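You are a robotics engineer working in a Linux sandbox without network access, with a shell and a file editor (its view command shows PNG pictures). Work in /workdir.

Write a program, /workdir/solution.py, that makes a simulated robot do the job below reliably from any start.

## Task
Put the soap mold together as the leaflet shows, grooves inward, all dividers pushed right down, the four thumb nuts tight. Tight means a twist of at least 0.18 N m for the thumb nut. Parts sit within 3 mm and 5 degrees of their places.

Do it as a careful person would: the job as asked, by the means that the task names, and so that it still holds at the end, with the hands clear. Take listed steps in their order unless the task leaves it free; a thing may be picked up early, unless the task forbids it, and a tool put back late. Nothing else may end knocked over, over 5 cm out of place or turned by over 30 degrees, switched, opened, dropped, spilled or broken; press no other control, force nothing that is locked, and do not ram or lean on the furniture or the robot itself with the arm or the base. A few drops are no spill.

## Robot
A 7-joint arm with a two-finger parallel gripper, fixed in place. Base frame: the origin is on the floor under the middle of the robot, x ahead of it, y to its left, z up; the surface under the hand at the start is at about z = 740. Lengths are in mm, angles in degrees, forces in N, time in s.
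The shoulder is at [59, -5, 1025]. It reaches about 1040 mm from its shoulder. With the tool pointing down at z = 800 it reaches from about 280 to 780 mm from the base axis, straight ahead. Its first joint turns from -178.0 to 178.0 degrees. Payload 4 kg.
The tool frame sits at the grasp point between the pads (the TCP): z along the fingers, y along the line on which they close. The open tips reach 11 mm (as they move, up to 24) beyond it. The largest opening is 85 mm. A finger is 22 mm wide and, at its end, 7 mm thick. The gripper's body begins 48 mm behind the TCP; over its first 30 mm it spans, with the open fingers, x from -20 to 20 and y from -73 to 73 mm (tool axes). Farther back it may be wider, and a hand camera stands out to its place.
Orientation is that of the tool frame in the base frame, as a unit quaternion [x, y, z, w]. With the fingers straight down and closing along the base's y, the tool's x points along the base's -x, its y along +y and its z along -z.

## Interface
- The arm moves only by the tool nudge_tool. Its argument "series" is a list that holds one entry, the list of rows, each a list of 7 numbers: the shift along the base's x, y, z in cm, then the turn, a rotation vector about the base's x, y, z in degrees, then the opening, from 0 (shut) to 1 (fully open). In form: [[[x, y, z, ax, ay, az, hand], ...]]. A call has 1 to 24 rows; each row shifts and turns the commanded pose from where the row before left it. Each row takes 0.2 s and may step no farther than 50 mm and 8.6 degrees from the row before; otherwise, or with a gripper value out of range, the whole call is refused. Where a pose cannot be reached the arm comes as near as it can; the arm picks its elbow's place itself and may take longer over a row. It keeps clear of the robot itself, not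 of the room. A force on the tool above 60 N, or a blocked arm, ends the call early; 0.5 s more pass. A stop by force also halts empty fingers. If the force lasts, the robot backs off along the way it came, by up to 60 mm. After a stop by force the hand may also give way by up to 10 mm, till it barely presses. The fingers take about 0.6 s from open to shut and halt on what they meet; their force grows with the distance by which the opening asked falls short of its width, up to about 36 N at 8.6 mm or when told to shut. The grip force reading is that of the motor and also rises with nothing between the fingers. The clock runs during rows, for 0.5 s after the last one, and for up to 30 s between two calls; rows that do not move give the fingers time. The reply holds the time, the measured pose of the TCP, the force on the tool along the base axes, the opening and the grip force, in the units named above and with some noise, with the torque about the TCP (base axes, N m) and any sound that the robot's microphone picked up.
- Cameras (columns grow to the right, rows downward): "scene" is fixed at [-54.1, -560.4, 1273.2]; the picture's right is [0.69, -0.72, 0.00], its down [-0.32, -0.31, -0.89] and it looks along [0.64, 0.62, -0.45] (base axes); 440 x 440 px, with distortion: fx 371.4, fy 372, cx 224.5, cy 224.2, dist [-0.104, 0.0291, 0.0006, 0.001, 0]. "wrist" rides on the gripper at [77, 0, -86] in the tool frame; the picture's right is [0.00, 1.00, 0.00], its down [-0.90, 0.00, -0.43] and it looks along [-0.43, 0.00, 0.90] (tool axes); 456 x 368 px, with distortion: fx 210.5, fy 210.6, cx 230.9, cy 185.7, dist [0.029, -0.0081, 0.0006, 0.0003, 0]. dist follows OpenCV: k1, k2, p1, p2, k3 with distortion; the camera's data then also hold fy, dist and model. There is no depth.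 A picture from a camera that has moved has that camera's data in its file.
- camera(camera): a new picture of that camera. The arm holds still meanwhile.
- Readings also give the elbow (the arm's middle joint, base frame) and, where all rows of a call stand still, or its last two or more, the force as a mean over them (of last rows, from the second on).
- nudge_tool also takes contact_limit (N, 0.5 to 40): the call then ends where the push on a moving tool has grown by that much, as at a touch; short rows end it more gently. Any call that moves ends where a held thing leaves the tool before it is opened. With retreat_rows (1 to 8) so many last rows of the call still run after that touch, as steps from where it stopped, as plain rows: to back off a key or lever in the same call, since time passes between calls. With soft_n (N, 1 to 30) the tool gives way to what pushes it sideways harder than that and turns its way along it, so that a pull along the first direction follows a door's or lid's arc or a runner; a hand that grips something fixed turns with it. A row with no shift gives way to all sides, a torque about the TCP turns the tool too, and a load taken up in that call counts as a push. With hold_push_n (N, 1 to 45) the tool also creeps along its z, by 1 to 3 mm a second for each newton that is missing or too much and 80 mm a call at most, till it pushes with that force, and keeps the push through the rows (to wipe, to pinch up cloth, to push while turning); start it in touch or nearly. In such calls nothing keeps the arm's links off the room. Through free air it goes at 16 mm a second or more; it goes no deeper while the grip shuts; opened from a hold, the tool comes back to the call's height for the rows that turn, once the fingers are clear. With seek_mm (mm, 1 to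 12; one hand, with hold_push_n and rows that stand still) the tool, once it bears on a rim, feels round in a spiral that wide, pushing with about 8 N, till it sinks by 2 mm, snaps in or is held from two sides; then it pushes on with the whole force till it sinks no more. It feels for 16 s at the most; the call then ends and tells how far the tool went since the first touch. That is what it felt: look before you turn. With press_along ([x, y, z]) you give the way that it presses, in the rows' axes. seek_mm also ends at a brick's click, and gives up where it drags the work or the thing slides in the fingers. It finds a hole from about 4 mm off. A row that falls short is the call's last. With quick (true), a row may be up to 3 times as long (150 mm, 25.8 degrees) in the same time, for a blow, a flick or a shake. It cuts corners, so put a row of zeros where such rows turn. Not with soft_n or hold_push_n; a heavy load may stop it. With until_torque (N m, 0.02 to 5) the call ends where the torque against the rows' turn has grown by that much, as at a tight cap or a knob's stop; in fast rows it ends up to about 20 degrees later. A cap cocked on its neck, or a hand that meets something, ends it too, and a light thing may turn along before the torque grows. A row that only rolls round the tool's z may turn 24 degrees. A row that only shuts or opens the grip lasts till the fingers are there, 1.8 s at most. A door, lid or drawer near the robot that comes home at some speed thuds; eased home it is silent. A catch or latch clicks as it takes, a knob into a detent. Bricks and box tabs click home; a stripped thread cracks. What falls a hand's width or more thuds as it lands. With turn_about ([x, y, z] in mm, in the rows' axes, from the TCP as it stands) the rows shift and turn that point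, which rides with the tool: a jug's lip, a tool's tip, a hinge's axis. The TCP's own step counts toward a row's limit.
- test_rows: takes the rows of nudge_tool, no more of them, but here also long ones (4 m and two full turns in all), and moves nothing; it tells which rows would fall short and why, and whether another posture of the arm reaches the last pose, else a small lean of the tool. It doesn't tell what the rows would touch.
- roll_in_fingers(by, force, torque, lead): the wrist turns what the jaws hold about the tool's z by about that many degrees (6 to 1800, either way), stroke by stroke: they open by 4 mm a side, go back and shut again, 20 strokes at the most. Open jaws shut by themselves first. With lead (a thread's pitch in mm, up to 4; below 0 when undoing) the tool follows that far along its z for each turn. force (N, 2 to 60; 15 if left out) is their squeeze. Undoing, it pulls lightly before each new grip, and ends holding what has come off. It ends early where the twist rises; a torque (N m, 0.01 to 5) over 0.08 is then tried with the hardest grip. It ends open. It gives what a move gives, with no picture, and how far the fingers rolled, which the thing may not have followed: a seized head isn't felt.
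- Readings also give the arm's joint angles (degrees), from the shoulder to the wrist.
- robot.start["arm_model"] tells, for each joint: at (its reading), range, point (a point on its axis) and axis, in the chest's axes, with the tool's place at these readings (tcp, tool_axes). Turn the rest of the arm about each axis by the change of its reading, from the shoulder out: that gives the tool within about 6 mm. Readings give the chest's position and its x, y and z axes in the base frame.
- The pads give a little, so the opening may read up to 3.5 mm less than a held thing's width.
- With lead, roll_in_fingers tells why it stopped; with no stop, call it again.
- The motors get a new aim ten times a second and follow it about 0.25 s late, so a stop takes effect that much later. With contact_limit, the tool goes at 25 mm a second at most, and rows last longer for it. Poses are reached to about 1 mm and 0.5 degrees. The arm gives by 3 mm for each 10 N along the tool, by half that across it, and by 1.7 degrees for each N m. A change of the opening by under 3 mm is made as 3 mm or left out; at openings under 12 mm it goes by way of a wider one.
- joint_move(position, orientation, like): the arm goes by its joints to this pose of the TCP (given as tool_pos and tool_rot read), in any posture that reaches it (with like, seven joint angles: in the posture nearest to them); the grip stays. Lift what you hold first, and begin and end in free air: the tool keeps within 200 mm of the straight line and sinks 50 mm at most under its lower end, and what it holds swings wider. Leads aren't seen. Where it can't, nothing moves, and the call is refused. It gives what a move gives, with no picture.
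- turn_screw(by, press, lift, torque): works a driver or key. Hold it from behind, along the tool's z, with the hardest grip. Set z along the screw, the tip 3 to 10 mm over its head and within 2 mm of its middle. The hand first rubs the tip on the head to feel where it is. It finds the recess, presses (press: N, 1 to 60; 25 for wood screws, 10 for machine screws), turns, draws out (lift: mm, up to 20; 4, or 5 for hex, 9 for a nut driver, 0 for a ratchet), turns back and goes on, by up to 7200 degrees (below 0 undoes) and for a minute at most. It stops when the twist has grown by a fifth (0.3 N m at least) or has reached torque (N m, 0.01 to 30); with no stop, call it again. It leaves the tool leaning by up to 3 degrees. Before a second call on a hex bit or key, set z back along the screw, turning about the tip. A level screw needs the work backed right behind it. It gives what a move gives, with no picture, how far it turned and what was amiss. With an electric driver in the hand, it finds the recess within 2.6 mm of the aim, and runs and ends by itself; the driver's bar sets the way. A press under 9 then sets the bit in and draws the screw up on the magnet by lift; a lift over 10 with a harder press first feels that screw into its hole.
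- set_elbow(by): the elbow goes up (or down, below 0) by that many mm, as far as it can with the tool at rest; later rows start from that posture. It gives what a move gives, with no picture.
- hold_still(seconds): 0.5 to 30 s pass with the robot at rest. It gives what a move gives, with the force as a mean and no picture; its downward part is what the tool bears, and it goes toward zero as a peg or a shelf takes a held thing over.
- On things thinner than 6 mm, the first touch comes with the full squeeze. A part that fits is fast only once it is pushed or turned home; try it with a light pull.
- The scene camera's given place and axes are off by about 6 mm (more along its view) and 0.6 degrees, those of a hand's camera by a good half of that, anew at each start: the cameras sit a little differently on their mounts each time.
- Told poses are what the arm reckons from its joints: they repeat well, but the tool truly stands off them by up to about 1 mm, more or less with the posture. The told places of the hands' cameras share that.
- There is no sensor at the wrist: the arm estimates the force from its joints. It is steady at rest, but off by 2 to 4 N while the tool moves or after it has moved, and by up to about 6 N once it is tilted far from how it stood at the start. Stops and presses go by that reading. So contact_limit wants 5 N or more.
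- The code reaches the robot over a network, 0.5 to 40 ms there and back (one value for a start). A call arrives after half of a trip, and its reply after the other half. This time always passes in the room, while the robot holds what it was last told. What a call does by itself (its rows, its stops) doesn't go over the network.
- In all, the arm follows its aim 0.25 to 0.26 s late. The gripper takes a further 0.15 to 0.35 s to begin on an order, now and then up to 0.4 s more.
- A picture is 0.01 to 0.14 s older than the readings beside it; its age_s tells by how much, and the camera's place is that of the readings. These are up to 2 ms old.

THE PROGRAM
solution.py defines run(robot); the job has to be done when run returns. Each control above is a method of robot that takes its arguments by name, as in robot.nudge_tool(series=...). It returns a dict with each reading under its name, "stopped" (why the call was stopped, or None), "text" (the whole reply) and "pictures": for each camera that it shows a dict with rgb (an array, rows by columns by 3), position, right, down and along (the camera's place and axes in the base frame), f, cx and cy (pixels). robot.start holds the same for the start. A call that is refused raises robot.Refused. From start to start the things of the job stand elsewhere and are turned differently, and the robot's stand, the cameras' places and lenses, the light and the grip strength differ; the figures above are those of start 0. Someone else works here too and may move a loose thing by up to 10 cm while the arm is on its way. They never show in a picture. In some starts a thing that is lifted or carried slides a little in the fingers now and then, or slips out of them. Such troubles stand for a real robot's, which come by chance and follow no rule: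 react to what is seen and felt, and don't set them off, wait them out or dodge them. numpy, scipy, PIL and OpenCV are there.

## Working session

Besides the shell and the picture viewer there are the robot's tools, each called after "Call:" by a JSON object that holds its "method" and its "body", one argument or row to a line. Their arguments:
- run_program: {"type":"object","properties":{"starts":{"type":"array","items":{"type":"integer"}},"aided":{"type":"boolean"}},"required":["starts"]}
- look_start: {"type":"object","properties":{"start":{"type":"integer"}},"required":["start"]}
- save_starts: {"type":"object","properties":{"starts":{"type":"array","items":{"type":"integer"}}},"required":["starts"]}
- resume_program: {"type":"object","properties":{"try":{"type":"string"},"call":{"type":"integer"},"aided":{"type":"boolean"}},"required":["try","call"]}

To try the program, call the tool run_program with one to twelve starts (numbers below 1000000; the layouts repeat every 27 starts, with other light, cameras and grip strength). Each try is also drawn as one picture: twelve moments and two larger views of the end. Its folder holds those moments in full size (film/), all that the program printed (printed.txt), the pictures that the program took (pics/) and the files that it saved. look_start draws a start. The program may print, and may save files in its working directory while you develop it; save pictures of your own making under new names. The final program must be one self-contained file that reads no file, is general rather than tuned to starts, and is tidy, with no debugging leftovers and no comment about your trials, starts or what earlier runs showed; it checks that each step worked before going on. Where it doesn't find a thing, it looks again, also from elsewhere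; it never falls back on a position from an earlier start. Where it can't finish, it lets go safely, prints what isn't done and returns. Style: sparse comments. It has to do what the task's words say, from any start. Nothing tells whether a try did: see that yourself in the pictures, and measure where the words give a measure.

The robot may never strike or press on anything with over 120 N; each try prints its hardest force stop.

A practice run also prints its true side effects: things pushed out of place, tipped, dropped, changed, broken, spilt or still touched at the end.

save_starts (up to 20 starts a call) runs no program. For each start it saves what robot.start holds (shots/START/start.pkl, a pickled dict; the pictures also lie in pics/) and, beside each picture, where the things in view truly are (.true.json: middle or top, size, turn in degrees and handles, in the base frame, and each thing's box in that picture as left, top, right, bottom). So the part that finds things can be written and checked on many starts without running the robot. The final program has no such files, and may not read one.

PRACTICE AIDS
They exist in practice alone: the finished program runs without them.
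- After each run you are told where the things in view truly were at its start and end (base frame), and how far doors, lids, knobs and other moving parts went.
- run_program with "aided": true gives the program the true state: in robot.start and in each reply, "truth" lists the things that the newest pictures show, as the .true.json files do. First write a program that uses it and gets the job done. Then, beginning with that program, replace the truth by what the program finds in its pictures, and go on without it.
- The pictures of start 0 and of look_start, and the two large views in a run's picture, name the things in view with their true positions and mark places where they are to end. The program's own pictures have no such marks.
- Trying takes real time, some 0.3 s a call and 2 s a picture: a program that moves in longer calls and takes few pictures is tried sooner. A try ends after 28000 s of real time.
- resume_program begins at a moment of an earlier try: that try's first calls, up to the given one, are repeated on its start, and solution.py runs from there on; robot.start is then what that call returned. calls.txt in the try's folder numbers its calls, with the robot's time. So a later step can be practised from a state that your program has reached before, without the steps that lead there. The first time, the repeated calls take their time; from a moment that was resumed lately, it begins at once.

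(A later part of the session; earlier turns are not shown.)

Call:
{"method": "run_program", "body": {
  "starts": [23,24,25,26,27,28,29,30,31,32,33,34]
}}

```text
start 23: the program ran to its end; ended at 192 s after 134 calls; force stops 0; side effects: none; picture: runs/024_start23/film.png
truly, at the start (base frame, mm): mold base middle [600.0, 146.0, 793.0], turned -90.0 degrees; grooved side middle [565.0, 346.0, 771.0], turned -180.0 degrees; mold end middle [565.0, 456.0, 771.0], turned 180.0 degrees; long divider middle [565.0, -54.0, 771.0], turned 0.0 degrees; clamp batten middle [596.0, 554.0, 754.0], turned -93.0 degrees; grooved side middle [565.0, 401.0, 771.0], turned 0.0 degrees; mold end middle [565.0, 501.0, 771.0], turned 0.0 degrees; long divider middle [565.0, -92.0, 771.0], turned 0.0 degrees; clamp batten middle [552.0, -292.0, 754.0], turned 110.0 degrees; cross divider middle [565.0, -130.0, 771.0], turned 0.0 degrees; cross divider middle [565.0, -168.0, 771.0], turned 0.0 degrees; cross divider middle [565.0, -206.0, 771.0], turned 0.0 degrees; thumb nut middle [385.0, 183.0, 750.0], turned -104.0 degrees; thumb nut middle [463.0, 163.0, 756.0], turned 5.0 degrees; thumb nut middle [440.0, 111.0, 756.0], turned -90.0 degrees; thumb nut middle [427.0, 59.0, 756.0], turned -164.0 degrees
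truly, at the end (base frame, mm): mold base middle [600.0, 146.0, 793.0], turned -90.0 degrees; grooved side middle [565.0, 346.0, 771.0], turned -180.0 degrees; mold end middle [565.0, 456.0, 771.0], turned 180.0 degrees; long divider middle [565.0, -54.0, 771.0], turned 0.0 degrees; clamp batten middle [596.0, 554.0, 754.0], turned -93.0 degrees; grooved side middle [565.0, 401.0, 771.0], turned 0.0 degrees; mold end middle [565.0, 501.0, 771.0], turned 0.0 degrees; long divider middle [565.0, -92.0, 771.0], turned 0.0 degrees; clamp batten middle [552.0, -292.0, 754.0], turned 110.0 degrees; cross divider middle [565.0, -130.0, 771.0], turned 0.0 degrees; cross divider middle [565.0, -168.0, 771.0], turned 0.0 degrees; cross divider middle [565.0, -206.0, 771.0], turned 0.0 degrees; thumb nut middle [385.0, 183.0, 750.0], turned -104.0 degrees; thumb nut middle [463.0, 163.0, 756.0], turned 5.0 degrees; thumb nut middle [440.0, 111.0, 756.0], turned -90.0 degrees; thumb nut middle [427.0, 59.0, 756.0], turned -164.0 degrees
truly, parts that move: stock room door lever turns from 0 (shut) to 40 (open) degrees: -0 at the start, -0 to -0 on the way, -0 at the end
Stopped: the fingers did not get hold of the side. Not done: 2 x side to put in, 2 x end to put in, 2 x long divider to put in, 3 x cross divider to put in, 2 x batten to put in, 4 x nut to put in, 4 x nut to make tight.

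start 24: the program ran to its end; ended at 1808 s after 854 calls; force stops 0; side effects: none; picture: runs/024_start24/film.png
truly, at the start (base frame, mm): mold base middle [713.0, 68.0, 793.0], turned -90.0 degrees; grooved side middle [678.0, 268.0, 771.0], turned -180.0 degrees; mold end middle [678.0, 378.0, 771.0], turned -180.0 degrees; long divider middle [678.0, -132.0, 771.0], turned 0.0 degrees; clamp batten middle [757.0, 558.0, 745.0], turned -87.0 degrees; grooved side middle [642.0, 338.0, 771.0], turned -4.0 degrees; mold end middle [678.0, 423.0, 771.0], turned 0.0 degrees; long divider middle [678.0, -170.0, 771.0], turned 0.0 degrees; clamp batten middle [675.0, -396.0, 752.0], turned 51.0 degrees; cross divider middle [678.0, -208.0, 771.0], turned 0.0 degrees; cross divider middle [678.0, -246.0, 771.0], turned 0.0 degrees; cross divider middle [678.0, -284.0, 771.0], turned 0.0 degrees; thumb nut middle [480.0, 185.0, 747.0], turned -57.0 degrees; thumb nut middle [565.0, 111.0, 756.0], turned 82.0 degrees; thumb nut middle [544.0, 8.0, 756.0], turned 21.0 degrees; thumb nut middle [484.0, -23.0, 747.0], turned -91.0 degrees
truly, at the end (base frame, mm): mold base middle [643.0, 70.0, 793.0], turned -89.0 degrees; grooved side middle [550.0, 70.0, 789.0], turned -89.0 degrees; mold end middle [641.0, 186.0, 789.0], turned -179.0 degrees; long divider middle [670.0, 71.0, 789.0], turned 91.0 degrees; clamp batten middle [642.0, 200.0, 817.0], turned -89.0 degrees; grooved side middle [736.0, 72.0, 789.0], turned 91.0 degrees; mold end middle [643.0, -44.0, 789.0], turned 1.0 degrees; long divider middle [614.0, 70.0, 789.0], turned 91.0 degrees; clamp batten middle [645.0, -59.0, 817.0], turned 91.0 degrees; cross divider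 middle [642.0, 70.0, 789.0], turned 1.0 degrees; cross divider middle [641.0, 126.0, 789.0], turned 1.0 degrees; cross divider middle [642.0, 14.0, 789.0], turned 1.0 degrees; thumb nut middle [734.0, 200.0, 829.0], turned -46.0 degrees; thumb nut middle [550.0, 198.0, 829.0], turned 128.0 degrees; thumb nut middle [737.0, -58.0, 829.0], turned 21.0 degrees; thumb nut middle [553.0, -60.0, 829.0], turned -135.0 degrees
The mold is assembled and its four nuts are tight.

start 25: the program ran to its end; ended at 2006 s after 962 calls; force stops 0; side effects: none; picture: runs/024_start25/film.png
truly, at the start (base frame, mm): mold base middle [604.0, 119.0, 793.0], turned -90.0 degrees; grooved side middle [568.0, 319.0, 771.0], turned -180.0 degrees; mold end middle [567.0, 429.0, 771.0], turned -180.0 degrees; long divider middle [570.0, -81.0, 771.0], turned 0.0 degrees; clamp batten middle [630.0, 534.0, 754.0], turned -87.0 degrees; grooved side middle [567.0, 374.0, 771.0], turned 0.0 degrees; mold end middle [567.0, 474.0, 771.0], turned 0.0 degrees; long divider middle [570.0, -119.0, 771.0], turned 0.0 degrees; clamp batten middle [503.0, -386.0, 745.0], turned 105.0 degrees; cross divider middle [570.0, -157.0, 771.0], turned 0.0 degrees; cross divider middle [571.0, -195.0, 771.0], turned 0.0 degrees; cross divider middle [571.0, -233.0, 771.0], turned 0.0 degrees; thumb nut middle [389.0, 191.0, 750.0], turned -99.0 degrees; thumb nut middle [444.0, 153.0, 756.0], turned -90.0 degrees; thumb nut middle [429.0, 109.0, 756.0], turned 14.0 degrees; thumb nut middle [391.0, 52.0, 752.0], turned 70.0 degrees
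truly, at the end (base frame, mm): mold base middle [601.0, 120.0, 793.0], turned -90.0 degrees; grooved side middle [508.0, 121.0, 789.0], turned -90.0 degrees; mold end middle [601.0, 236.0, 789.0], turned 180.0 degrees; long divider middle [628.0, 120.0, 789.0], turned 90.0 degrees; clamp batten middle [601.0, 248.0, 817.0], turned -90.0 degrees; grooved side middle [694.0, 120.0, 789.0], turned 90.0 degrees; mold end middle [599.0, 6.0, 789.0], turned 0.0 degrees; long divider middle [572.0, 120.0, 789.0], turned 90.0 degrees; clamp batten middle [600.0, -10.0, 817.0], turned 90.0 degrees; cross divider middle [600.0, 120.0, 789.0], turned 0.0 degrees; cross divider middle [600.0, 176.0, 789.0], turned -1.0 degrees; cross divider middle [600.0, 64.0, 789.0], turned 0.0 degrees; thumb nut middle [694.0, 248.0, 829.0], turned -107.0 degrees; thumb nut middle [510.0, 249.0, 829.0], turned -111.0 degrees; thumb nut middle [692.0, -10.0, 829.0], turned -7.0 degrees; thumb nut middle [508.0, -9.0, 829.0], turned -7.0 degrees
The mold is assembled and its four nuts are tight.

start 26: the program ran to its end; ended at 1974 s after 943 calls; force stops 0; side effects: none; picture: runs/024_start26/film.png
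truly, at the start (base frame, mm): mold base middle [661.0, 111.0, 793.0], turned -91.0 degrees; grooved side middle [628.0, 311.0, 771.0], turned 179.0 degrees; mold end middle [629.0, 421.0, 771.0], turned 179.0 degrees; long divider middle [624.0, -89.0, 771.0], turned -1.0 degrees; clamp batten middle [627.0, 573.0, 750.0], turned 79.0 degrees; grooved side middle [628.0, 366.0, 771.0], turned -1.0 degrees; mold end middle [629.0, 466.0, 771.0], turned -1.0 degrees; long divider middle [624.0, -127.0, 771.0], turned -1.0 degrees; clamp batten middle [566.0, -363.0, 745.0], turned -81.0 degrees; cross divider middle [623.0, -165.0, 771.0], turned -1.0 degrees; cross divider middle [623.0, -203.0, 771.0], turned -1.0 degrees; cross divider middle [623.0, -241.0, 771.0], turned -1.0 degrees; thumb nut middle [506.0, 239.0, 756.0], turned -88.0 degrees; thumb nut middle [507.0, 116.0, 756.0], turned -78.0 degrees; thumb nut middle [441.0, 77.0, 747.0], turned -63.0 degrees; thumb nut middle [483.0, -7.0, 756.0], turned -13.0 degrees
truly, at the end (base frame, mm): mold base middle [625.0, 112.0, 793.0], turned -90.0 degrees; grooved side middle [532.0, 113.0, 789.0], turned -90.0 degrees; mold end middle [624.0, 228.0, 789.0], turned 180.0 degrees; long divider middle [651.0, 112.0, 789.0], turned 90.0 degrees; clamp batten middle [626.0, 242.0, 817.0], turned 90.0 degrees; grooved side middle [717.0, 112.0, 789.0], turned 90.0 degrees; mold end middle [623.0, -3.0, 789.0], turned 0.0 degrees; long divider middle [595.0, 112.0, 789.0], turned 90.0 degrees; clamp batten middle [624.0, -18.0, 817.0], turned -90.0 degrees; cross divider middle [623.0, 112.0, 789.0], turned 0.0 degrees; cross divider middle [623.0, 168.0, 789.0], turned 0.0 degrees; cross divider middle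 [623.0, 56.0, 789.0], turned 0.0 degrees; thumb nut middle [533.0, 241.0, 829.0], turned -105.0 degrees; thumb nut middle [533.0, -17.0, 829.0], turned -85.0 degrees; thumb nut middle [717.0, 241.0, 829.0], turned -92.0 degrees; thumb nut middle [717.0, -17.0, 829.0], turned -66.0 degrees
The mold is assembled and its four nuts are tight.

start 27: the program ran to its end; ended at 1921 s after 919 calls; force stops 0; side effects: none; picture: runs/024_start27/film.png
truly, at the start (base frame, mm): mold base middle [652.0, 142.0, 793.0], turned -89.0 degrees; grooved side middle [614.0, 342.0, 771.0], turned -179.0 degrees; mold end middle [613.0, 452.0, 771.0], turned -179.0 degrees; long divider middle [619.0, -58.0, 771.0], turned 1.0 degrees; clamp batten middle [678.0, 588.0, 753.0], turned -77.0 degrees; grooved side middle [614.0, 397.0, 771.0], turned 1.0 degrees; mold end middle [612.0, 497.0, 771.0], turned 1.0 degrees; long divider middle [620.0, -96.0, 771.0], turned 1.0 degrees; clamp batten middle [556.0, -312.0, 752.0], turned 110.0 degrees; cross divider middle [620.0, -134.0, 771.0], turned 1.0 degrees; cross divider middle [621.0, -172.0, 771.0], turned 1.0 degrees; cross divider middle [621.0, -210.0, 771.0], turned 1.0 degrees; thumb nut middle [503.0, 223.0, 756.0], turned -165.0 degrees; thumb nut middle [517.0, 144.0, 756.0], turned -14.0 degrees; thumb nut middle [475.0, 88.0, 756.0], turned 73.0 degrees; thumb nut middle [493.0, 35.0, 756.0], turned -89.0 degrees
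truly, at the end (base frame, mm): mold base middle [613.0, 141.0, 793.0], turned -90.0 degrees; grooved side middle [520.0, 140.0, 789.0], turned -90.0 degrees; mold end middle [611.0, 255.0, 789.0], turned -180.0 degrees; long divider middle [639.0, 141.0, 789.0], turned 90.0 degrees; clamp batten middle [612.0, 271.0, 817.0], turned -90.0 degrees; grooved side middle [705.0, 141.0, 789.0], turned 90.0 degrees; mold end middle [612.0, 25.0, 789.0], turned 0.0 degrees; long divider middle [583.0, 141.0, 789.0], turned 90.0 degrees; clamp batten middle [613.0, 13.0, 817.0], turned 90.0 degrees; cross divider middle [611.0, 141.0, 789.0], turned 0.0 degrees; cross divider middle [611.0, 197.0, 789.0], turned 0.0 degrees; cross divider middle [611.0, 85.0, 789.0], turned 0.0 degrees; thumb nut middle [520.0, 270.0, 829.0], turned -138.0 degrees; thumb nut middle [704.0, 271.0, 829.0], turned -45.0 degrees; thumb nut middle [705.0, 13.0, 829.0], turned 21.0 degrees; thumb nut middle [521.0, 12.0, 829.0], turned -136.0 degrees
The mold is assembled and its four nuts are tight.

start 28: the program ran to its end; ended at 499 s after 322 calls; force stops 0; side effects: mould base on the floor; mould nut1 on the floor; mould nut2 on the floor; mould nut3 on the floor; mould nut4 on the floor; mould base is still touched; picture: runs/024_start28/film.png
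truly, at the start (base frame, mm): mold base middle [550.0, 96.0, 793.0], turned -90.0 degrees; grooved side middle [515.0, 296.0, 771.0], turned 180.0 degrees; mold end middle [515.0, 406.0, 771.0], turned 180.0 degrees; long divider middle [515.0, -104.0, 771.0], turned 0.0 degrees; clamp batten middle [570.0, 547.0, 753.0], turned -64.0 degrees; grooved side middle [635.0, 338.0, 771.0], turned 3.0 degrees; mold end middle [515.0, 451.0, 771.0], turned 0.0 degrees; long divider middle [515.0, -142.0, 771.0], turned 0.0 degrees; clamp batten middle [462.0, -298.0, 754.0], turned -88.0 degrees; cross divider middle [515.0, -180.0, 771.0], turned 0.0 degrees; cross divider middle [515.0, -218.0, 771.0], turned 0.0 degrees; cross divider middle [515.0, -256.0, 771.0], turned 0.0 degrees; thumb nut middle [395.0, 173.0, 756.0], turned 83.0 degrees; thumb nut middle [328.0, 154.0, 747.0], turned 157.0 degrees; thumb nut middle [336.0, 88.0, 751.0], turned 168.0 degrees; thumb nut middle [368.0, 39.0, 756.0], turned -115.0 degrees
truly, at the end (base frame, mm): mold base middle [141.0, 8.0, 181.0], turned -175.0 degrees; grooved side middle [153.0, -83.0, 184.0], turned -174.0 degrees; mold end middle [515.0, 406.0, 771.0], turned 180.0 degrees; long divider middle [515.0, -104.0, 771.0], turned 0.0 degrees; grooved side middle [538.0, 347.0, 771.0], turned 0.0 degrees; mold end middle [515.0, 451.0, 771.0], turned 0.0 degrees; long divider middle [515.0, -142.0, 771.0], turned 0.0 degrees; clamp batten middle [462.0, -298.0, 754.0], turned -88.0 degrees; cross divider middle [515.0, -180.0, 771.0], turned 0.0 degrees; cross divider middle [515.0, -218.0, 771.0], turned 0.0 degrees; cross divider middle [515.0, -256.0, 771.0], turned 0.0 degrees; thumb nut middle [-124.0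, 272.0, 13.0], turned 180.0 degrees; mold board middle [515.0, 96.0, 751.0], turned -90.0 degrees; soap mold leaflet middle [824.0, 84.0, 873.0], turned -83.0 degrees
Stopped: the mold is not in sight. Not done: 1 x side to put in, 2 x end to put in, 2 x long divider to put in, 3 x cross divider to put in, 2 x batten to put in, 4 x nut to put in, 4 x nut to make tight.

start 29: the program ran to its end; ended at 1809 s after 868 calls; force stops 0; side effects: none; picture: runs/024_start29/film.png
truly, at the start (base frame, mm): mold base middle [696.0, 92.0, 793.0], turned 91.0 degrees; grooved side middle [624.0, 299.0, 771.0], turned 180.0 degrees; mold end middle [625.0, 409.0, 771.0], turned 180.0 degrees; long divider middle [621.0, -101.0, 771.0], turned 0.0 degrees; clamp batten middle [695.0, 522.0, 754.0], turned -84.0 degrees; grooved side middle [624.0, 354.0, 771.0], turned 0.0 degrees; mold end middle [625.0, 454.0, 771.0], turned 0.0 degrees; long divider middle [621.0, -139.0, 771.0], turned 0.0 degrees; clamp batten middle [689.0, -306.0, 754.0], turned -93.0 degrees; cross divider middle [621.0, -177.0, 771.0], turned 0.0 degrees; cross divider middle [621.0, -215.0, 771.0], turned 0.0 degrees; cross divider middle [620.0, -253.0, 771.0], turned 0.0 degrees; thumb nut middle [481.0, 246.0, 756.0], turned -127.0 degrees; thumb nut middle [471.0, 140.0, 756.0], turned -63.0 degrees; thumb nut middle [437.0, 84.0, 747.0], turned 28.0 degrees; thumb nut middle [497.0, -5.0, 756.0], turned -90.0 degrees
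truly, at the end (base frame, mm): mold base middle [636.0, 92.0, 793.0], turned 92.0 degrees; grooved side middle [543.0, 88.0, 789.0], turned -88.0 degrees; mold end middle [631.0, 207.0, 789.0], turned -178.0 degrees; long divider middle [662.0, 92.0, 789.0], turned 92.0 degrees; clamp batten middle [631.0, 221.0, 817.0], turned -88.0 degrees; grooved side middle [729.0, 96.0, 789.0], turned 92.0 degrees; mold end middle [639.0, -24.0, 789.0], turned 2.0 degrees; long divider middle [607.0, 90.0, 789.0], turned 92.0 degrees; clamp batten middle [640.0, -37.0, 817.0], turned -88.0 degrees; cross divider middle [635.0, 91.0, 789.0], turned 2.0 degrees; cross divider middle [633.0, 147.0, 789.0], turned 2.0 degrees; cross divider middle [637.0, 35.0, 789.0], turned 2.0 degrees; thumb nut middle [540.0, 218.0, 829.0], turned -129.0 degrees; thumb nut middle [724.0, 224.0, 829.0], turned -76.0 degrees; thumb nut middle [549.0, -40.0, 829.0], turned -11.0 degrees; thumb nut middle [733.0, -34.0, 829.0], turned -119.0 degrees
The mold is assembled and its four nuts are tight.

start 30: the program ran to its end; ended at 1777 s after 830 calls; force stops 0; side effects: none; picture: runs/024_start30/film.png
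truly, at the start (base frame, mm): mold base middle [655.0, 132.0, 793.0], turned -92.0 degrees; grooved side middle [626.0, 333.0, 771.0], turned 178.0 degrees; mold end middle [629.0, 443.0, 771.0], turned 178.0 degrees; long divider middle [614.0, -67.0, 771.0], turned -2.0 degrees; clamp batten middle [611.0, 621.0, 745.0], turned -90.0 degrees; grooved side middle [627.0, 388.0, 771.0], turned -2.0 degrees; mold end middle [630.0, 488.0, 771.0], turned -2.0 degrees; long divider middle [613.0, -105.0, 771.0], turned -2.0 degrees; clamp batten middle [607.0, -279.0, 754.0], turned -92.0 degrees; cross divider middle [611.0, -143.0, 771.0], turned -2.0 degrees; cross divider middle [610.0, -181.0, 771.0], turned -2.0 degrees; cross divider middle [609.0, -219.0, 771.0], turned -2.0 degrees; thumb nut middle [528.0, 254.0, 756.0], turned -175.0 degrees; thumb nut middle [463.0, 205.0, 756.0], turned 62.0 degrees; thumb nut middle [474.0, 147.0, 756.0], turned -97.0 degrees; thumb nut middle [492.0, 32.0, 756.0], turned -92.0 degrees
truly, at the end (base frame, mm): mold base middle [613.0, 133.0, 793.0], turned -92.0 degrees; grooved side middle [520.0, 137.0, 789.0], turned -92.0 degrees; mold end middle [615.0, 249.0, 789.0], turned 178.0 degrees; long divider middle [639.0, 133.0, 789.0], turned 88.0 degrees; clamp batten middle [616.0, 262.0, 817.0], turned -92.0 degrees; grooved side middle [705.0, 130.0, 789.0], turned 88.0 degrees; mold end middle [608.0, 18.0, 789.0], turned -2.0 degrees; long divider middle [583.0, 134.0, 789.0], turned 88.0 degrees; clamp batten middle [608.0, 4.0, 817.0], turned -92.0 degrees; cross divider middle [611.0, 133.0, 789.0], turned -2.0 degrees; cross divider middle [613.0, 189.0, 789.0], turned -2.0 degrees; cross divider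 middle [609.0, 77.0, 789.0], turned -2.0 degrees; thumb nut middle [525.0, 265.0, 829.0], turned 174.0 degrees; thumb nut middle [709.0, 259.0, 829.0], turned 48.0 degrees; thumb nut middle [701.0, 1.0, 829.0], turned -140.0 degrees; thumb nut middle [517.0, 8.0, 829.0], turned -134.0 degrees
The mold is assembled and its four nuts are tight.

start 31: the program ran to its end; ended at 1831 s after 863 calls; force stops 0; side effects: none; picture: runs/024_start31/film.png
truly, at the start (base frame, mm): mold base middle [551.0, 180.0, 793.0], turned 95.0 degrees; grooved side middle [515.0, 396.0, 771.0], turned -180.0 degrees; mold end middle [515.0, 506.0, 771.0], turned -180.0 degrees; long divider middle [515.0, -4.0, 771.0], turned 0.0 degrees; clamp batten middle [505.0, 666.0, 745.0], turned 89.0 degrees; grooved side middle [515.0, 451.0, 771.0], turned 0.0 degrees; mold end middle [515.0, 551.0, 771.0], turned 0.0 degrees; long divider middle [515.0, -42.0, 771.0], turned 0.0 degrees; clamp batten middle [549.0, -284.0, 745.0], turned 87.0 degrees; cross divider middle [515.0, -80.0, 771.0], turned 0.0 degrees; cross divider middle [515.0, -118.0, 771.0], turned 0.0 degrees; cross divider middle [515.0, -156.0, 771.0], turned 0.0 degrees; thumb nut middle [401.0, 331.0, 756.0], turned 29.0 degrees; thumb nut middle [390.0, 231.0, 756.0], turned -90.0 degrees; thumb nut middle [338.0, 161.0, 752.0], turned 173.0 degrees; thumb nut middle [374.0, 111.0, 756.0], turned 88.0 degrees
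truly, at the end (base frame, mm): mold base middle [549.0, 179.0, 793.0], turned 95.0 degrees; grooved side middle [457.0, 171.0, 789.0], turned -85.0 degrees; mold end middle [538.0, 293.0, 789.0], turned -175.0 degrees; long divider middle [576.0, 181.0, 789.0], turned -85.0 degrees; clamp batten middle [538.0, 309.0, 817.0], turned 95.0 degrees; grooved side middle [642.0, 187.0, 789.0], turned 95.0 degrees; mold end middle [558.0, 64.0, 789.0], turned 5.0 degrees; long divider middle [520.0, 176.0, 789.0], turned 95.0 degrees; clamp batten middle [559.0, 50.0, 817.0], turned 95.0 degrees; cross divider middle [548.0, 178.0, 789.0], turned 5.0 degrees; cross divider middle [543.0, 234.0, 789.0], turned 5.0 degrees; cross divider middle [552.0, 123.0, 789.0], turned 5.0 degrees; thumb nut middle [447.0, 300.0, 829.0], turned 18.0 degrees; thumb nut middle [630.0, 316.0, 829.0], turned -104.0 degrees; thumb nut middle [469.0, 43.0, 829.0], turned 94.0 degrees; thumb nut middle [652.0, 58.0, 829.0], turned 50.0 degrees
The mold is assembled and its four nuts are tight.

start 32: the program ran to its end; ended at 1806 s after 853 calls; force stops 0; side effects: none; picture: runs/024_start32/film.png
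truly, at the start (base frame, mm): mold base middle [600.0, 96.0, 793.0], turned -90.0 degrees; grooved side middle [565.0, 296.0, 771.0], turned 180.0 degrees; mold end middle [565.0, 406.0, 771.0], turned 180.0 degrees; long divider middle [565.0, -104.0, 771.0], turned 0.0 degrees; clamp batten middle [587.0, 569.0, 750.0], turned 80.0 degrees; grooved side middle [642.0, 348.0, 771.0], turned 5.0 degrees; mold end middle [565.0, 451.0, 771.0], turned 0.0 degrees; long divider middle [565.0, -142.0, 771.0], turned 0.0 degrees; clamp batten middle [496.0, -333.0, 754.0], turned -84.0 degrees; cross divider middle [565.0, -180.0, 771.0], turned 0.0 degrees; cross divider middle [565.0, -218.0, 771.0], turned 0.0 degrees; cross divider middle [565.0, -256.0, 771.0], turned 0.0 degrees; thumb nut middle [438.0, 250.0, 756.0], turned -143.0 degrees; thumb nut middle [379.0, 178.0, 747.0], turned -30.0 degrees; thumb nut middle [386.0, 52.0, 752.0], turned -116.0 degrees; thumb nut middle [385.0, 1.0, 750.0], turned 166.0 degrees
truly, at the end (base frame, mm): mold base middle [600.0, 97.0, 793.0], turned -90.0 degrees; grooved side middle [507.0, 98.0, 789.0], turned -90.0 degrees; mold end middle [599.0, 212.0, 789.0], turned 180.0 degrees; long divider middle [626.0, 97.0, 789.0], turned 90.0 degrees; clamp batten middle [599.0, 225.0, 817.0], turned 90.0 degrees; grooved side middle [692.0, 98.0, 789.0], turned 90.0 degrees; mold end middle [598.0, -17.0, 789.0], turned 0.0 degrees; long divider middle [570.0, 97.0, 789.0], turned 90.0 degrees; clamp batten middle [598.0, -33.0, 817.0], turned -90.0 degrees; cross divider middle [598.0, 97.0, 789.0], turned 0.0 degrees; cross divider middle [598.0, 153.0, 789.0], turned 0.0 degrees; cross divider middle [598.0,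 41.0, 789.0], turned 0.0 degrees; thumb nut middle [508.0, 226.0, 829.0], turned -143.0 degrees; thumb nut middle [692.0, 226.0, 829.0], turned -26.0 degrees; thumb nut middle [507.0, -32.0, 829.0], turned 174.0 degrees; thumb nut middle [691.0, -32.0, 829.0], turned 177.0 degrees
The mold is assembled and its four nuts are tight.

start 33: the program ran to its end; ended at 1959 s after 941 calls; force stops 0; side effects: none; picture: runs/024_start33/film.png
truly, at the start (base frame, mm): mold base middle [659.0, 193.0, 793.0], turned -90.0 degrees; grooved side middle [623.0, 393.0, 771.0], turned -180.0 degrees; mold end middle [623.0, 503.0, 771.0], turned -180.0 degrees; long divider middle [624.0, -7.0, 771.0], turned 0.0 degrees; clamp batten middle [534.0, 643.0, 753.0], turned 115.0 degrees; grooved side middle [623.0, 448.0, 771.0], turned 0.0 degrees; mold end middle [623.0, 548.0, 771.0], turned 0.0 degrees; long divider middle [624.0, -45.0, 771.0], turned 0.0 degrees; clamp batten middle [664.0, -306.0, 750.0], turned 127.0 degrees; cross divider middle [624.0, -83.0, 771.0], turned 0.0 degrees; cross divider middle [624.0, -121.0, 771.0], turned 0.0 degrees; cross divider middle [624.0, -159.0, 771.0], turned 0.0 degrees; thumb nut middle [466.0, 259.0, 756.0], turned 75.0 degrees; thumb nut middle [481.0, 202.0, 756.0], turned -17.0 degrees; thumb nut middle [465.0, 139.0, 756.0], turned -105.0 degrees; thumb nut middle [525.0, 118.0, 756.0], turned 180.0 degrees
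truly, at the end (base frame, mm): mold base middle [590.0, 192.0, 793.0], turned -90.0 degrees; grooved side middle [497.0, 191.0, 789.0], turned -90.0 degrees; mold end middle [589.0, 306.0, 789.0], turned 180.0 degrees; long divider middle [616.0, 191.0, 789.0], turned 90.0 degrees; clamp batten middle [590.0, 322.0, 817.0], turned 90.0 degrees; grooved side middle [683.0, 190.0, 789.0], turned 90.0 degrees; mold end middle [588.0, 76.0, 789.0], turned 0.0 degrees; long divider middle [560.0, 191.0, 789.0], turned 90.0 degrees; clamp batten middle [588.0, 64.0, 817.0], turned 90.0 degrees; cross divider middle [588.0, 191.0, 789.0], turned 0.0 degrees; cross divider middle [589.0, 247.0, 789.0], turned 0.0 degrees; cross divider middle [588.0, 135.0, 789.0], turned 0.0 degrees; thumb nut middle [683.0, 320.0, 829.0], turned 42.0 degrees; thumb nut middle [499.0, 321.0, 829.0], turned 39.0 degrees; thumb nut middle [681.0, 62.0, 829.0], turned -150.0 degrees; thumb nut middle [497.0, 63.0, 829.0], turned 137.0 degrees
The mold is assembled and its four nuts are tight.

start 34: the program ran to its end; ended at 765 s after 515 calls; force stops 0; side effects: none; picture: runs/024_start34/film.png
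truly, at the start (base frame, mm): mold base middle [650.0, 196.0, 793.0], turned -90.0 degrees; grooved side middle [615.0, 396.0, 771.0], turned 180.0 degrees; mold end middle [615.0, 506.0, 771.0], turned 180.0 degrees; long divider middle [615.0, -4.0, 771.0], turned 0.0 degrees; clamp batten middle [602.0, 668.0, 751.0], turned 60.0 degrees; grooved side middle [615.0, 451.0, 771.0], turned 0.0 degrees; mold end middle [615.0, 551.0, 771.0], turned 0.0 degrees; long divider middle [615.0, -42.0, 771.0], turned 0.0 degrees; clamp batten middle [710.0, -300.0, 745.0], turned -86.0 degrees; cross divider middle [615.0, -80.0, 771.0], turned 0.0 degrees; cross divider middle [615.0, -118.0, 771.0], turned 0.0 degrees; cross divider middle [615.0, -156.0, 771.0], turned 0.0 degrees; thumb nut middle [435.0, 363.0, 750.0], turned 173.0 degrees; thumb nut middle [490.0, 231.0, 756.0], turned -90.0 degrees; thumb nut middle [516.0, 172.0, 756.0], turned -145.0 degrees; thumb nut middle [506.0, 111.0, 756.0], turned -3.0 degrees
truly, at the end (base frame, mm): mold base middle [591.0, 195.0, 793.0], turned -90.0 degrees; grooved side middle [498.0, 194.0, 789.0], turned -90.0 degrees; mold end middle [589.0, 309.0, 789.0], turned 180.0 degrees; long divider middle [617.0, 193.0, 789.0], turned 90.0 degrees; clamp batten middle [602.0, 668.0, 751.0], turned 60.0 degrees; grooved side middle [683.0, 194.0, 789.0], turned 90.0 degrees; mold end middle [589.0, 79.0, 789.0], turned 0.0 degrees; long divider middle [561.0, 193.0, 789.0], turned -90.0 degrees; clamp batten middle [710.0, -300.0, 745.0], turned -86.0 degrees; cross divider middle [607.0, 40.0, 771.0], turned -3.0 degrees; cross divider middle [615.0, -118.0, 771.0], turned 0.0 degrees; cross divider middle [615.0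, -156.0, 771.0], turned 0.0 degrees; thumb nut middle [435.0, 363.0, 750.0], turned 173.0 degrees; thumb nut middle [475.0, 516.0, 756.0], turned -90.0 degrees; thumb nut middle [486.0, -95.0, 756.0], turned -106.0 degrees; thumb nut middle [485.0, -164.0, 756.0], turned -3.0 degrees
Stopped: the cross divider lies where the fingers cannot get at it. Not done: 3 x cross divider to put in, 2 x batten to put in, 4 x nut to put in, 4 x nut to make tight.
```

```bash
cd /workdir; grep -vE "view [0-9]+ call|TEXT (taken|joints)" runs/024_start23/log.txt | cut -c1-190 | sed -n '1,200p' | grep -vE "cand|loose" | head -60
```

```text
  27 base base [607.  155.4 749. ] yaw -89.92 rp [0. 0.] sup 0.73/2158 mount [-2.68 -4.5  -2.2  -0.29 -0.08 -0.04]
  42 === seat 0 side call 28 [36.9, 34.4, -7.9, 87.4, 23.0, 37.0, -38.5]
  59   near side [567.9 357.3 749.9] yaw -179.91 rp [-0.2 -0. ] sup 0.89/328
  59   level side [568.  357.2 749.2] yaw -179.91 rp [-0.  0.] sup 0.88/329 0.3
  59   plan [-35.    0.   35.6   0.    0.  180. ] 36.0
  62   above side [569.8 355.1 748.5] yaw -179.66 rp [-0.  0.] sup 0.49/139
  62 RETRY the side is not where it was 
  62 === seat 0 side call 34 [29.6, 58.4, -9.5, 52.3, 8.7, 70.0, -37.4]
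  69   track mold [605.3 156.1 749.1] yaw -89.84 rp [-0.  0.] sup 0.71/741 moved [-0.7  -1.72  0.1  -0.03  0.02  0.08]
  69    base base [605.2 156.  749. ] yaw -89.86 rp [-0.  0.] sup 0.68/742
  69    high
  73   near side [567.6 412.5 750.8] yaw 0.19 rp [0.6 0.3] sup 0.97/284
  73   level side [567.8 412.2 749.3] yaw 0.19 rp [0. 0.] sup 0.96/287 0.3
  73   plan [35.   0.  35.6  0.   0.   0. ] 36.0
  77   above side [567.9 410.1 749.1] yaw 0.53 rp [ 0.1 -0. ] sup 0.39/124
  77 RETRY the side is not where it was 
  77 === seat 0 side call 46 [34.2, 63.9, -10.0, 40.1, 9.2, 76.6, -40.4]
  85   track mold [605.4 156.3 749.1] yaw -89.88 rp [-0.  0.] sup 0.69/739 moved [-0.23  0.18  0.08 -0.03  0.03 -0.02]
  85    base base [605.4 156.2 749. ] yaw -89.89 rp [-0.  0.] sup 0.67/744
  85    high
  90   near side [568.  357.4 750.3] yaw -179.91 rp [-0.4 -0.3] sup 0.91/328
  90   level side [568.  357.2 749.3] yaw -179.88 rp [-0.  0.] sup 0.87/330 0.3
  90   plan [-33.56   0.    37.17  15.69  -0.   179.32] 36.0
  93   above side [570.6 355.1 749.1] yaw -179.55 rp [-0.  0.] sup 0.53/129
  93   found side [568.5 357.1 749.4] yaw -179.87 rp [0. 0.] sup 0.68/458
  95   gripped [603.  355.4 816.1] err [ 1.   -1.81 29.53] [-0.24 -0.2  -0.03] F [0.4, 0.5, 3.0] [-0.28, 0.32, -0.01] w 36.4 0.3 stopped in row 4: the force on the tool changed by as much as
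  98 RETRY the fingers did not get hold of the side 
  98 === seat 0 side call 62 [31.5, 52.2, -9.8, 66.8, 16.6, 54.4, -45.8]
 104   track mold [605.3 156.3 749.1] yaw -89.80 rp [-0.  0.] sup 0.66/735 moved [-0.13 -0.17  0.09 -0.03  0.04  0.09]
 104    base base [605.3 156.3 749. ] yaw -89.81 rp [-0.  0.] sup 0.67/738
 104    high
 109   near side [568.5 357.  750.4] yaw -179.87 rp [-0.1 -0.4] sup 0.92/427
 109   level side [568.5 357.1 749.3] yaw -179.87 rp [-0. -0.] sup 0.88/330 0.3
 109   plan [-33.56   0.    37.17  15.69  -0.   179.32] 36.0
 112   above side [571.  355.  748.5] yaw -179.67 rp [-0.1 -0. ] sup 0.68/128
 112   found side [569.1 356.5 749.2] yaw -179.84 rp [-0. -0.] sup 0.74/483
 115   gripped [601.9 358.1 818.3] err [-0.77  1.51 31.92] [ 0.1   0.12 -0.26] F [0.1, 1.4, 2.3] [-0.31, 0.16, -0.07] w 36.4 0.3 stopped in row 3: the force on the tool changed by as much as
 117 RETRY the fingers did not get hold of the side 
 117 === seat 0 side call 78 [30.8, 52.2, -10.7, 67.0, 17.5, 54.3, -45.8]
 123   track mold [605.5 156.4 749.1] yaw -89.84 rp [-0.  0.] sup 0.70/735 moved [-0.08  0.27  0.1  -0.02  0.04 -0.03]
 123    base base [605.6 156.3 749.1] yaw -89.82 rp [ 0. -0.] sup 0.69/740
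 123    high
 128   near side [568.3 357.3 749.9] yaw -179.89 rp [-0.3 -0.1] sup 0.90/325
 128   level side [568.3 357.1 749.2] yaw -179.86 rp [-0.  0.] sup 0.88/326 0.3
 128   plan [-36.44   0.    37.17 -15.69   0.   179.32] 36.0
 132   above side [566.6 355.7 749.5] yaw -179.84 rp [-0. -0.] sup 0.31/148
 132 RETRY the side is not where it was 
 132 === seat 0 side call 90 [26.9, 67.8, -15.9, 32.8, 8.9, 88.6, -34.8]
 139   track mold [605.3 156.3 749.2] yaw -89.80 rp [-0.  0.] sup 0.68/735 moved [ 0.08 -0.3   0.1  -0.03  0.05  0.02]
 139    base base [605.3 156.2 749. ] yaw -89.82 rp [-0.  0.] sup 0.67/739
 139    high
 144   near side [567.5 412.3 751. ] yaw 0.14 rp [0.5 0.3] sup 0.98/356
 144   level side [567.6 412.1 749.2] yaw 0.15 rp [ 0.1 -0. ] sup 0.96/283 0.3
 144   plan [-35.    0.   35.6   0.    0.  180. ] 36.0
 151   above side [566.8 413.2 749.2] yaw 0.09 rp [ 0. -0.] sup 0.26/136
 151 RETRY the side is not where it was 
 151 === seat 0 side call 103 [21.3, 64.6, -53.4, 59.3, 48.5, 75.9, 113.8]
 162   track mold [605.3 156.3 749.1] yaw -89.86 rp [-0.  0.] sup 0.71/735 moved [-0.1   0.    0.11 -0.03  0.03 -0.04]
 162    base base [605.3 156.3 749. ] yaw -89.86 rp [-0.  0.] sup 0.71/740
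 162    high
```

```bash
cd /workdir; grep -vE "TEXT (taken|joints)" runs/024_start28/log.txt | grep -vE "cand|loose" | cut -c1-170 | head -130
```

```text
   8       view 1 call 2
  11       view 2 call 4
  15       view 3 call 6
  19       view 4 call 8
  20       view 5 call 10
  24       view 6 call 12
  28       view 7 call 14
  28 base base [550.4  95.7 749. ] yaw -89.93 rp [-0.  0.] sup 0.79/2048 mount [ 1.37  1.7  -2.52 -0.24  0.14 -0.55]
  31       view 8 call 16
  33       view 9 call 18
  35       view 10 call 20
  37       view 11 call 22
  39       view 12 call 24
  40       view 13 call 26
  42       view 14 call 28
  42 === seat 0 side call 28 [11.2, 34.0, -46.2, 101.0, 56.2, 44.1, -67.2]
  58       view 15 call 30
  59       view 16 call 32
  59   near side [515.  295.8 750.4] yaw 179.99 rp [-0.2 -0.7] sup 0.94/407
  59   level side [515.  295.9 749.2] yaw 179.98 rp [-0. -0.] sup 0.92/336 0.3
  59   READY side [515.  295.9 749.2] yaw 179.98 rp [-0. -0.] sup 0.92/336 (array([ 35.  ,   0.  ,  35.6 , 178.46,  23.49,   0.  ]), np.float64(42.60040584168636), 15.0) 
  68       view 17 call 35
  68   above side [514.7 295.  749.5] yaw 179.99 rp [ 0.1 -0.1] sup 0.82/158
  68   found side [514.7 295.1 749.5] yaw 179.99 rp [ 0. -0.] sup 0.90/506
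  73   gripped [479.3 295.5 784.7] err [-0.44  0.39 -0.42] [-0.06 -0.15 -0.06] F [0.9, 0.0, 1.7] [0.04, 0.15, 0.14] w 19.9 31.9 
  80   laid down [439.1 286.4 784.7] err [-0.2   0.32  0.52] [ 0.11 -0.1   0.19] F [0.8, 0.8, -1.4] [-0.08, 0.3, 0.25] w 19.9 31.4 stopped in row 11: the force on the too
  90       view 18 call 47
  93       view 19 call 49
  93   near side [473.  286.5 749.8] yaw -179.64 rp [-0.1 -0.2] sup 0.94/320
  93   level side [473.  286.4 749.2] yaw -179.66 rp [-0. -0.] sup 0.94/321 0.3
  93   plan [-35.    0.   41.6   0.    0.  180. ] 29.0
  96       view 20 call 51
  96   above side [473.5 286.8 749.1] yaw -179.71 rp [-0.1  0. ] sup 0.97/119
  96   found side [473.5 286.7 749.2] yaw -179.69 rp [-0. -0.] sup 0.95/439
 101   gripped [508.7 286.7 790.4] err [ 0.23 -0.16 -0.39] [ 0.21  0.11 -0.19] F [2.2, 0.1, -0.1] [-0.01, 0.33, 0.3] w 19.9 31.4 
 106       view 21 call 57
 106    true None mine [458.45  83.51 903.03]
 106   stayed mold [551.7  97.2 748.9] yaw -89.85 rp [-0. -0.] sup 0.91/157 moved [-1.52  1.29 -0.03 -0.01 -0.03  0.08]
 110    settle [-0.36  0.3  -0.01  0.08 -0.03  0.24] slid -0.4 F [-2.2 -2.2 12.3]
 117     feel 70.0 1 -3.3 [0. 0.] lag [-0.25 -0.33] F [ 0.4  1.4 -1.5]
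 118     feel 70.0 1 -6.0 [0. 0.] lag [ 0.09 -0.2 ] F [ 0.5 -0.9 -2.4]
 121     feel 70.0 0 -3.3 [0. 0.] lag [-0.06  0.82] F [ 1.2 -0.9 -2.3]
 122     feel 70.0 0 -6.0 [0. 0.] lag [-0.37  0.37] F [ 2.4 -0.5 -0.1]
 124     step 58.0 rock 0 lag [ 0.33 -0.03] F [ 2.1  0.2 -0.5]
 128     feel 51.0 1 -3.3 [0. 0.] lag [0.78 0.34] F [ 0.1  1.6 -2.4]
 129     feel 51.0 1 -6.0 [0. 0.] lag [-0.92 -0.11] F [ 1.9 -0.4 -2.9]
 132     feel 51.0 0 -3.3 [0. 0.] lag [0.1  0.25] F [-1.6  0.6 -2.6]
 133     feel 51.0 0 -6.0 [0. 0.] lag [0.4 0.4] F [-0.3  0.5  0.3]
 134     step 39.0 rock 0 lag [0.43 0.07] F [ 0.4 -0.5 -1.8]
 140     sink (0, 0) level 0.3 lag [0. 0.] F [ 1.2 -0.7 -0.5]
 141     press level 0.2 lag [ 9.77 10.13] F [-2.7 -3.3 19.5]
 150       view 22 call 85
 151       view 23 call 87
 151   track mold [550.4  95.6 749.1] yaw -89.87 rp [0. 0.] sup 0.79/952 moved [0.03 0.01 0.08 0.02 0.02 0.06]
 151    base base [550.6  95.6 749. ] yaw -89.87 rp [-0.  0.] sup 0.70/553
 151    high 1.0/0.91
 151    grooves 0.92 0.77
 151 === seat 1 side call 87 [-20.1, 18.0, -31.0, 131.1, 56.1, 13.4, -58.1]
 154       view 24 call 89
 156       view 25 call 91
 156   near side [634.8 338.6 750.1] yaw 1.98 rp [ 0.9 -1. ] sup 0.21/386
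 156   level side [641.7 367.5 749. ] yaw 12.79 rp [0. 0.] sup 0.63/324 0.3
 156   plan [ 33.56   0.    37.17   0.   -10.     0.  ] 36.0
 160       view 26 call 93
 160   above side [642.3 367.5 748.9] yaw 12.74 rp [ 0. -0.] sup 0.48/123
 160   found side [641.8 367.4 749. ] yaw 12.76 rp [ 0. -0.] sup 0.57/447
 166   gripped [674.3 374.8 786.3] err [-0.28 -0.03  0.13] [ 0.4  -0.34  0.18] F [0.0, 0.8, 0.5] [-0.14, -0.11, 0.26] w 19.9 31.5 
 171       view 27 call 99
 171    true None mine [642.08 108.42 902.85]
 171   stayed mold [548.7  96.2 748.9] yaw -89.91 rp [-0. -0.] sup 0.93/261 moved [-0.55 -1.92 -0.04 -0.02 -0.03 -0.03]
 174       view 28 call 102
 174    FAILED None mine [642.42 107.4  848.6 ]
 180       view 29 call 105
 181       view 30 call 107
 181   track mold [550.6  95.4 748.9] yaw -89.84 rp [-0. -0.] sup 0.87/1055 moved [ 0.19 -0.01 -0.04 -0.03 -0.02  0.03]
 181    base base [550.5  95.6 748.9] yaw -89.90 rp [-0. -0.] sup 0.84/537
 181    high 1.3/0.95
 185       view 31 call 109
 185    true None mine [642.85 108.51 902.18]
 185   stayed mold [549.   95.2 748.9] yaw -89.73 rp [-0. -0.] sup 0.95/271 moved [ 0.44 -1.5  -0.05 -0.03 -0.03  0.17]
 188       view 32 call 112
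 188    FAILED None mine [642.65 107.61 848.88]
 194       view 33 call 115
 195       view 34 call 117
 195   track mold [551.1  96.2 749. ] yaw -89.88 rp [-0. -0.] sup 0.86/1044 moved [-0.62  0.56  0.03 -0.01 -0.01  0.02]
 195    base base [551.   96.3 749. ] yaw -89.93 rp [-0. -0.] sup 0.82/542
 195    high 1.0/0.95
 199       view 35 call 119
 199    true None mine [643.1  109.2  902.69]
 199   stayed mold [548.8  96.1 748.9] yaw -89.84 rp [-0. -0.] sup 0.97/265 moved [ 0.21 -2.25 -0.04 -0.04 -0.03  0.09]
 204    settle [-0.64 -0.14 -0.04 -0.01  0.29  0.23] slid 0.3 F [-1.5 -0.9  8.6]
 210     feel 70.0 0 -3.3 [0. 0.] lag [1.49 1.24] F [ 0.6 -0.9  3.2]
 211     feel 70.0 0 -6.0 [0. 0.] lag [3.42 2.28] F [ 0.8 -1.7  6.7]
 215     feel 70.0 0 -3.3 [-1.3  0. ] lag [ 1.91 -0.01] F [ 0.1 -1.3  2.8]
 218     feel 70.0 0 -3.3 [0.65 1.13] lag [1.67 0.39] F [ 0.5 -0.1  1.3]
 222     feel 70.0 0 -3.3 [ 0.65 -1.13] lag [1.58 0.  ] F [ 0.6 -0.2  3.5]
 223     feel 70.0 0 -6.0 [ 0.65 -1.13] lag [3.73 0.92] F [ 0.6 -0.5  3. ]
 226     feel 70.0 0 -3.3 [-0.65  1.13] lag [ 1.58 -0.26] F [-1.2 -1.8 -0.2]
 227     feel 70.0 0 -6.0 [-0.65  1.13] lag [3.5  0.78] F [ 1.5 -0.8  1.7]
 230     feel 70.0 0 -3.3 [1.3 0. ] lag [ 1.75 -0.55] F [-0.3 -0.8 -1.4]
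 234     feel 70.0 0 -3.3 [-0.65 -1.13] lag [1.3  0.21] F [ 1.  -1.3  1.6]
 235     feel 70.0 0 -6.0 [-0.65 -1.13] lag [3.59 0.9 ] F [-0.8 -1.5  5. ]
 238     feel 70.0 0 -3.3 [-2.08  1.2 ] lag [1.21 0.1 ] F [-0.6 -0.1  0.7]
 239     feel 70.0 0 -6.0 [-2.08  1.2 ] lag [3.26 0.91] F [-1.  -0.8  3.9]
 243     feel 70.0 0 -3.3 [2.08 1.2 ] lag [ 1.34 -0.13] F [ 0.1 -0.2  1.1]
 243     feel 70.0 0 -6.0 [2.08 1.2 ] lag [3.76 0.32] F [-1.5  0.2  4.3]
 247     feel 70.0 0 -3.3 [ 0.  -2.4] lag [1.24 0.32] F [ 0.3 -1.7 -0.3]
 248     feel 70.0 0 -6.0 [ 0.  -2.4] lag [3.29 1.12] F [-0.2 -2.2  1.3]
 251     feel 70.0 0 -3.3 [-0.   2.4] lag [ 1.07 -0.21] F [-0.9  0.4  0. ]
 252     feel 70.0 0 -6.0 [-0.   2.4] lag [3.35 0.48] F [-1.9  0.4  2.9]
 255     feel 70.0 0 -3.3 [ 2.08 -1.2 ] lag [ 1.11 -0.01] F [ 1.2  0.9 -0.4]
 256     feel 70.0 0 -6.0 [ 2.08 -1.2 ] lag [3.41 0.65] F [ 0.6 -0.1  2.5]
 260     feel 70.0 0 -3.3 [-2.08 -1.2 ] lag [ 1.01 -0.39] F [ 0.9 -1.4 -0.2]
 260     feel 70.0 0 -6.0 [-2.08 -1.2 ] lag [2.97 1.13] F [-0.7 -1.4  1.3]
 264     feel 70.0 0 -3.3 [-2.6  0. ] lag [ 1.06 -0.2 ] F [-0.1 -0.4  1.4]
 265     feel 70.0 0 -6.0 [-2.6  0. ] lag [3.08 0.95] F [-0.6 -0.8  5. ]
 268     feel 70.0 0 -3.3 [1.3  2.25] lag [ 0.9 -0.2] F [0.3 0.  0.5]
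 269     feel 70.0 0 -6.0 [1.3  2.25] lag [3.05 0.71] F [ 0.2 -1.8  3.6]
 273     feel 70.0 0 -3.3 [ 1.3  -2.25] lag [ 1.2  -0.44] F [0.3 0.  1.1]
 273     feel 70.0 0 -6.0 [ 1.3  -2.25] lag [3.35 0.46] F [ 0.5 -0.1  3.6]
 277     feel 70.0 0 -3.3 [-1.3   2.25] lag [ 0.8  -0.02] F [ 1.1 -1.1 -1.8]
 278     feel 70.0 0 -6.0 [-1.3   2.25] lag [2.58 1.26] F [0.  0.1 0.7]
 281     feel 70.0 0 -3.3 [2.6 0. ] lag [0.21 0.18] F [ 0.8 -0.6  0.5]
 282     feel 70.0 0 -6.0 [2.6 0. ] lag [2.43 1.52] F [-0.6 -1.1  3.7]
 286     feel 70.0 0 -3.3 [-1.3  -2.25] lag [ 0.53 -0.37] F [-0.4  0.3 -1. ]
 286     feel 70.0 0 -6.0 [-1.3  -2.25] lag [2.66 0.56] F [ 1.6 -0.1  2.3]
 290     feel 70.0 0 -3.3 [-3.48  0.93] lag [ 0.95 -0.56] F [ 2.6 -0.3 -1.4]
 291     feel 70.0 0 -6.0 [-3.48  0.93] lag [3.05 0.71] F [ 1.1 -0.9  0.1]
 294     feel 70.0 0 -3.3 [-0.93  3.48] lag [ 0.22 -0.39] F [ 1.6  0.4 -0.1]
 295     feel 70.0 0 -6.0 [-0.93  3.48] lag [2.59 0.41] F [ 1.3 -0.4  0.7]
```

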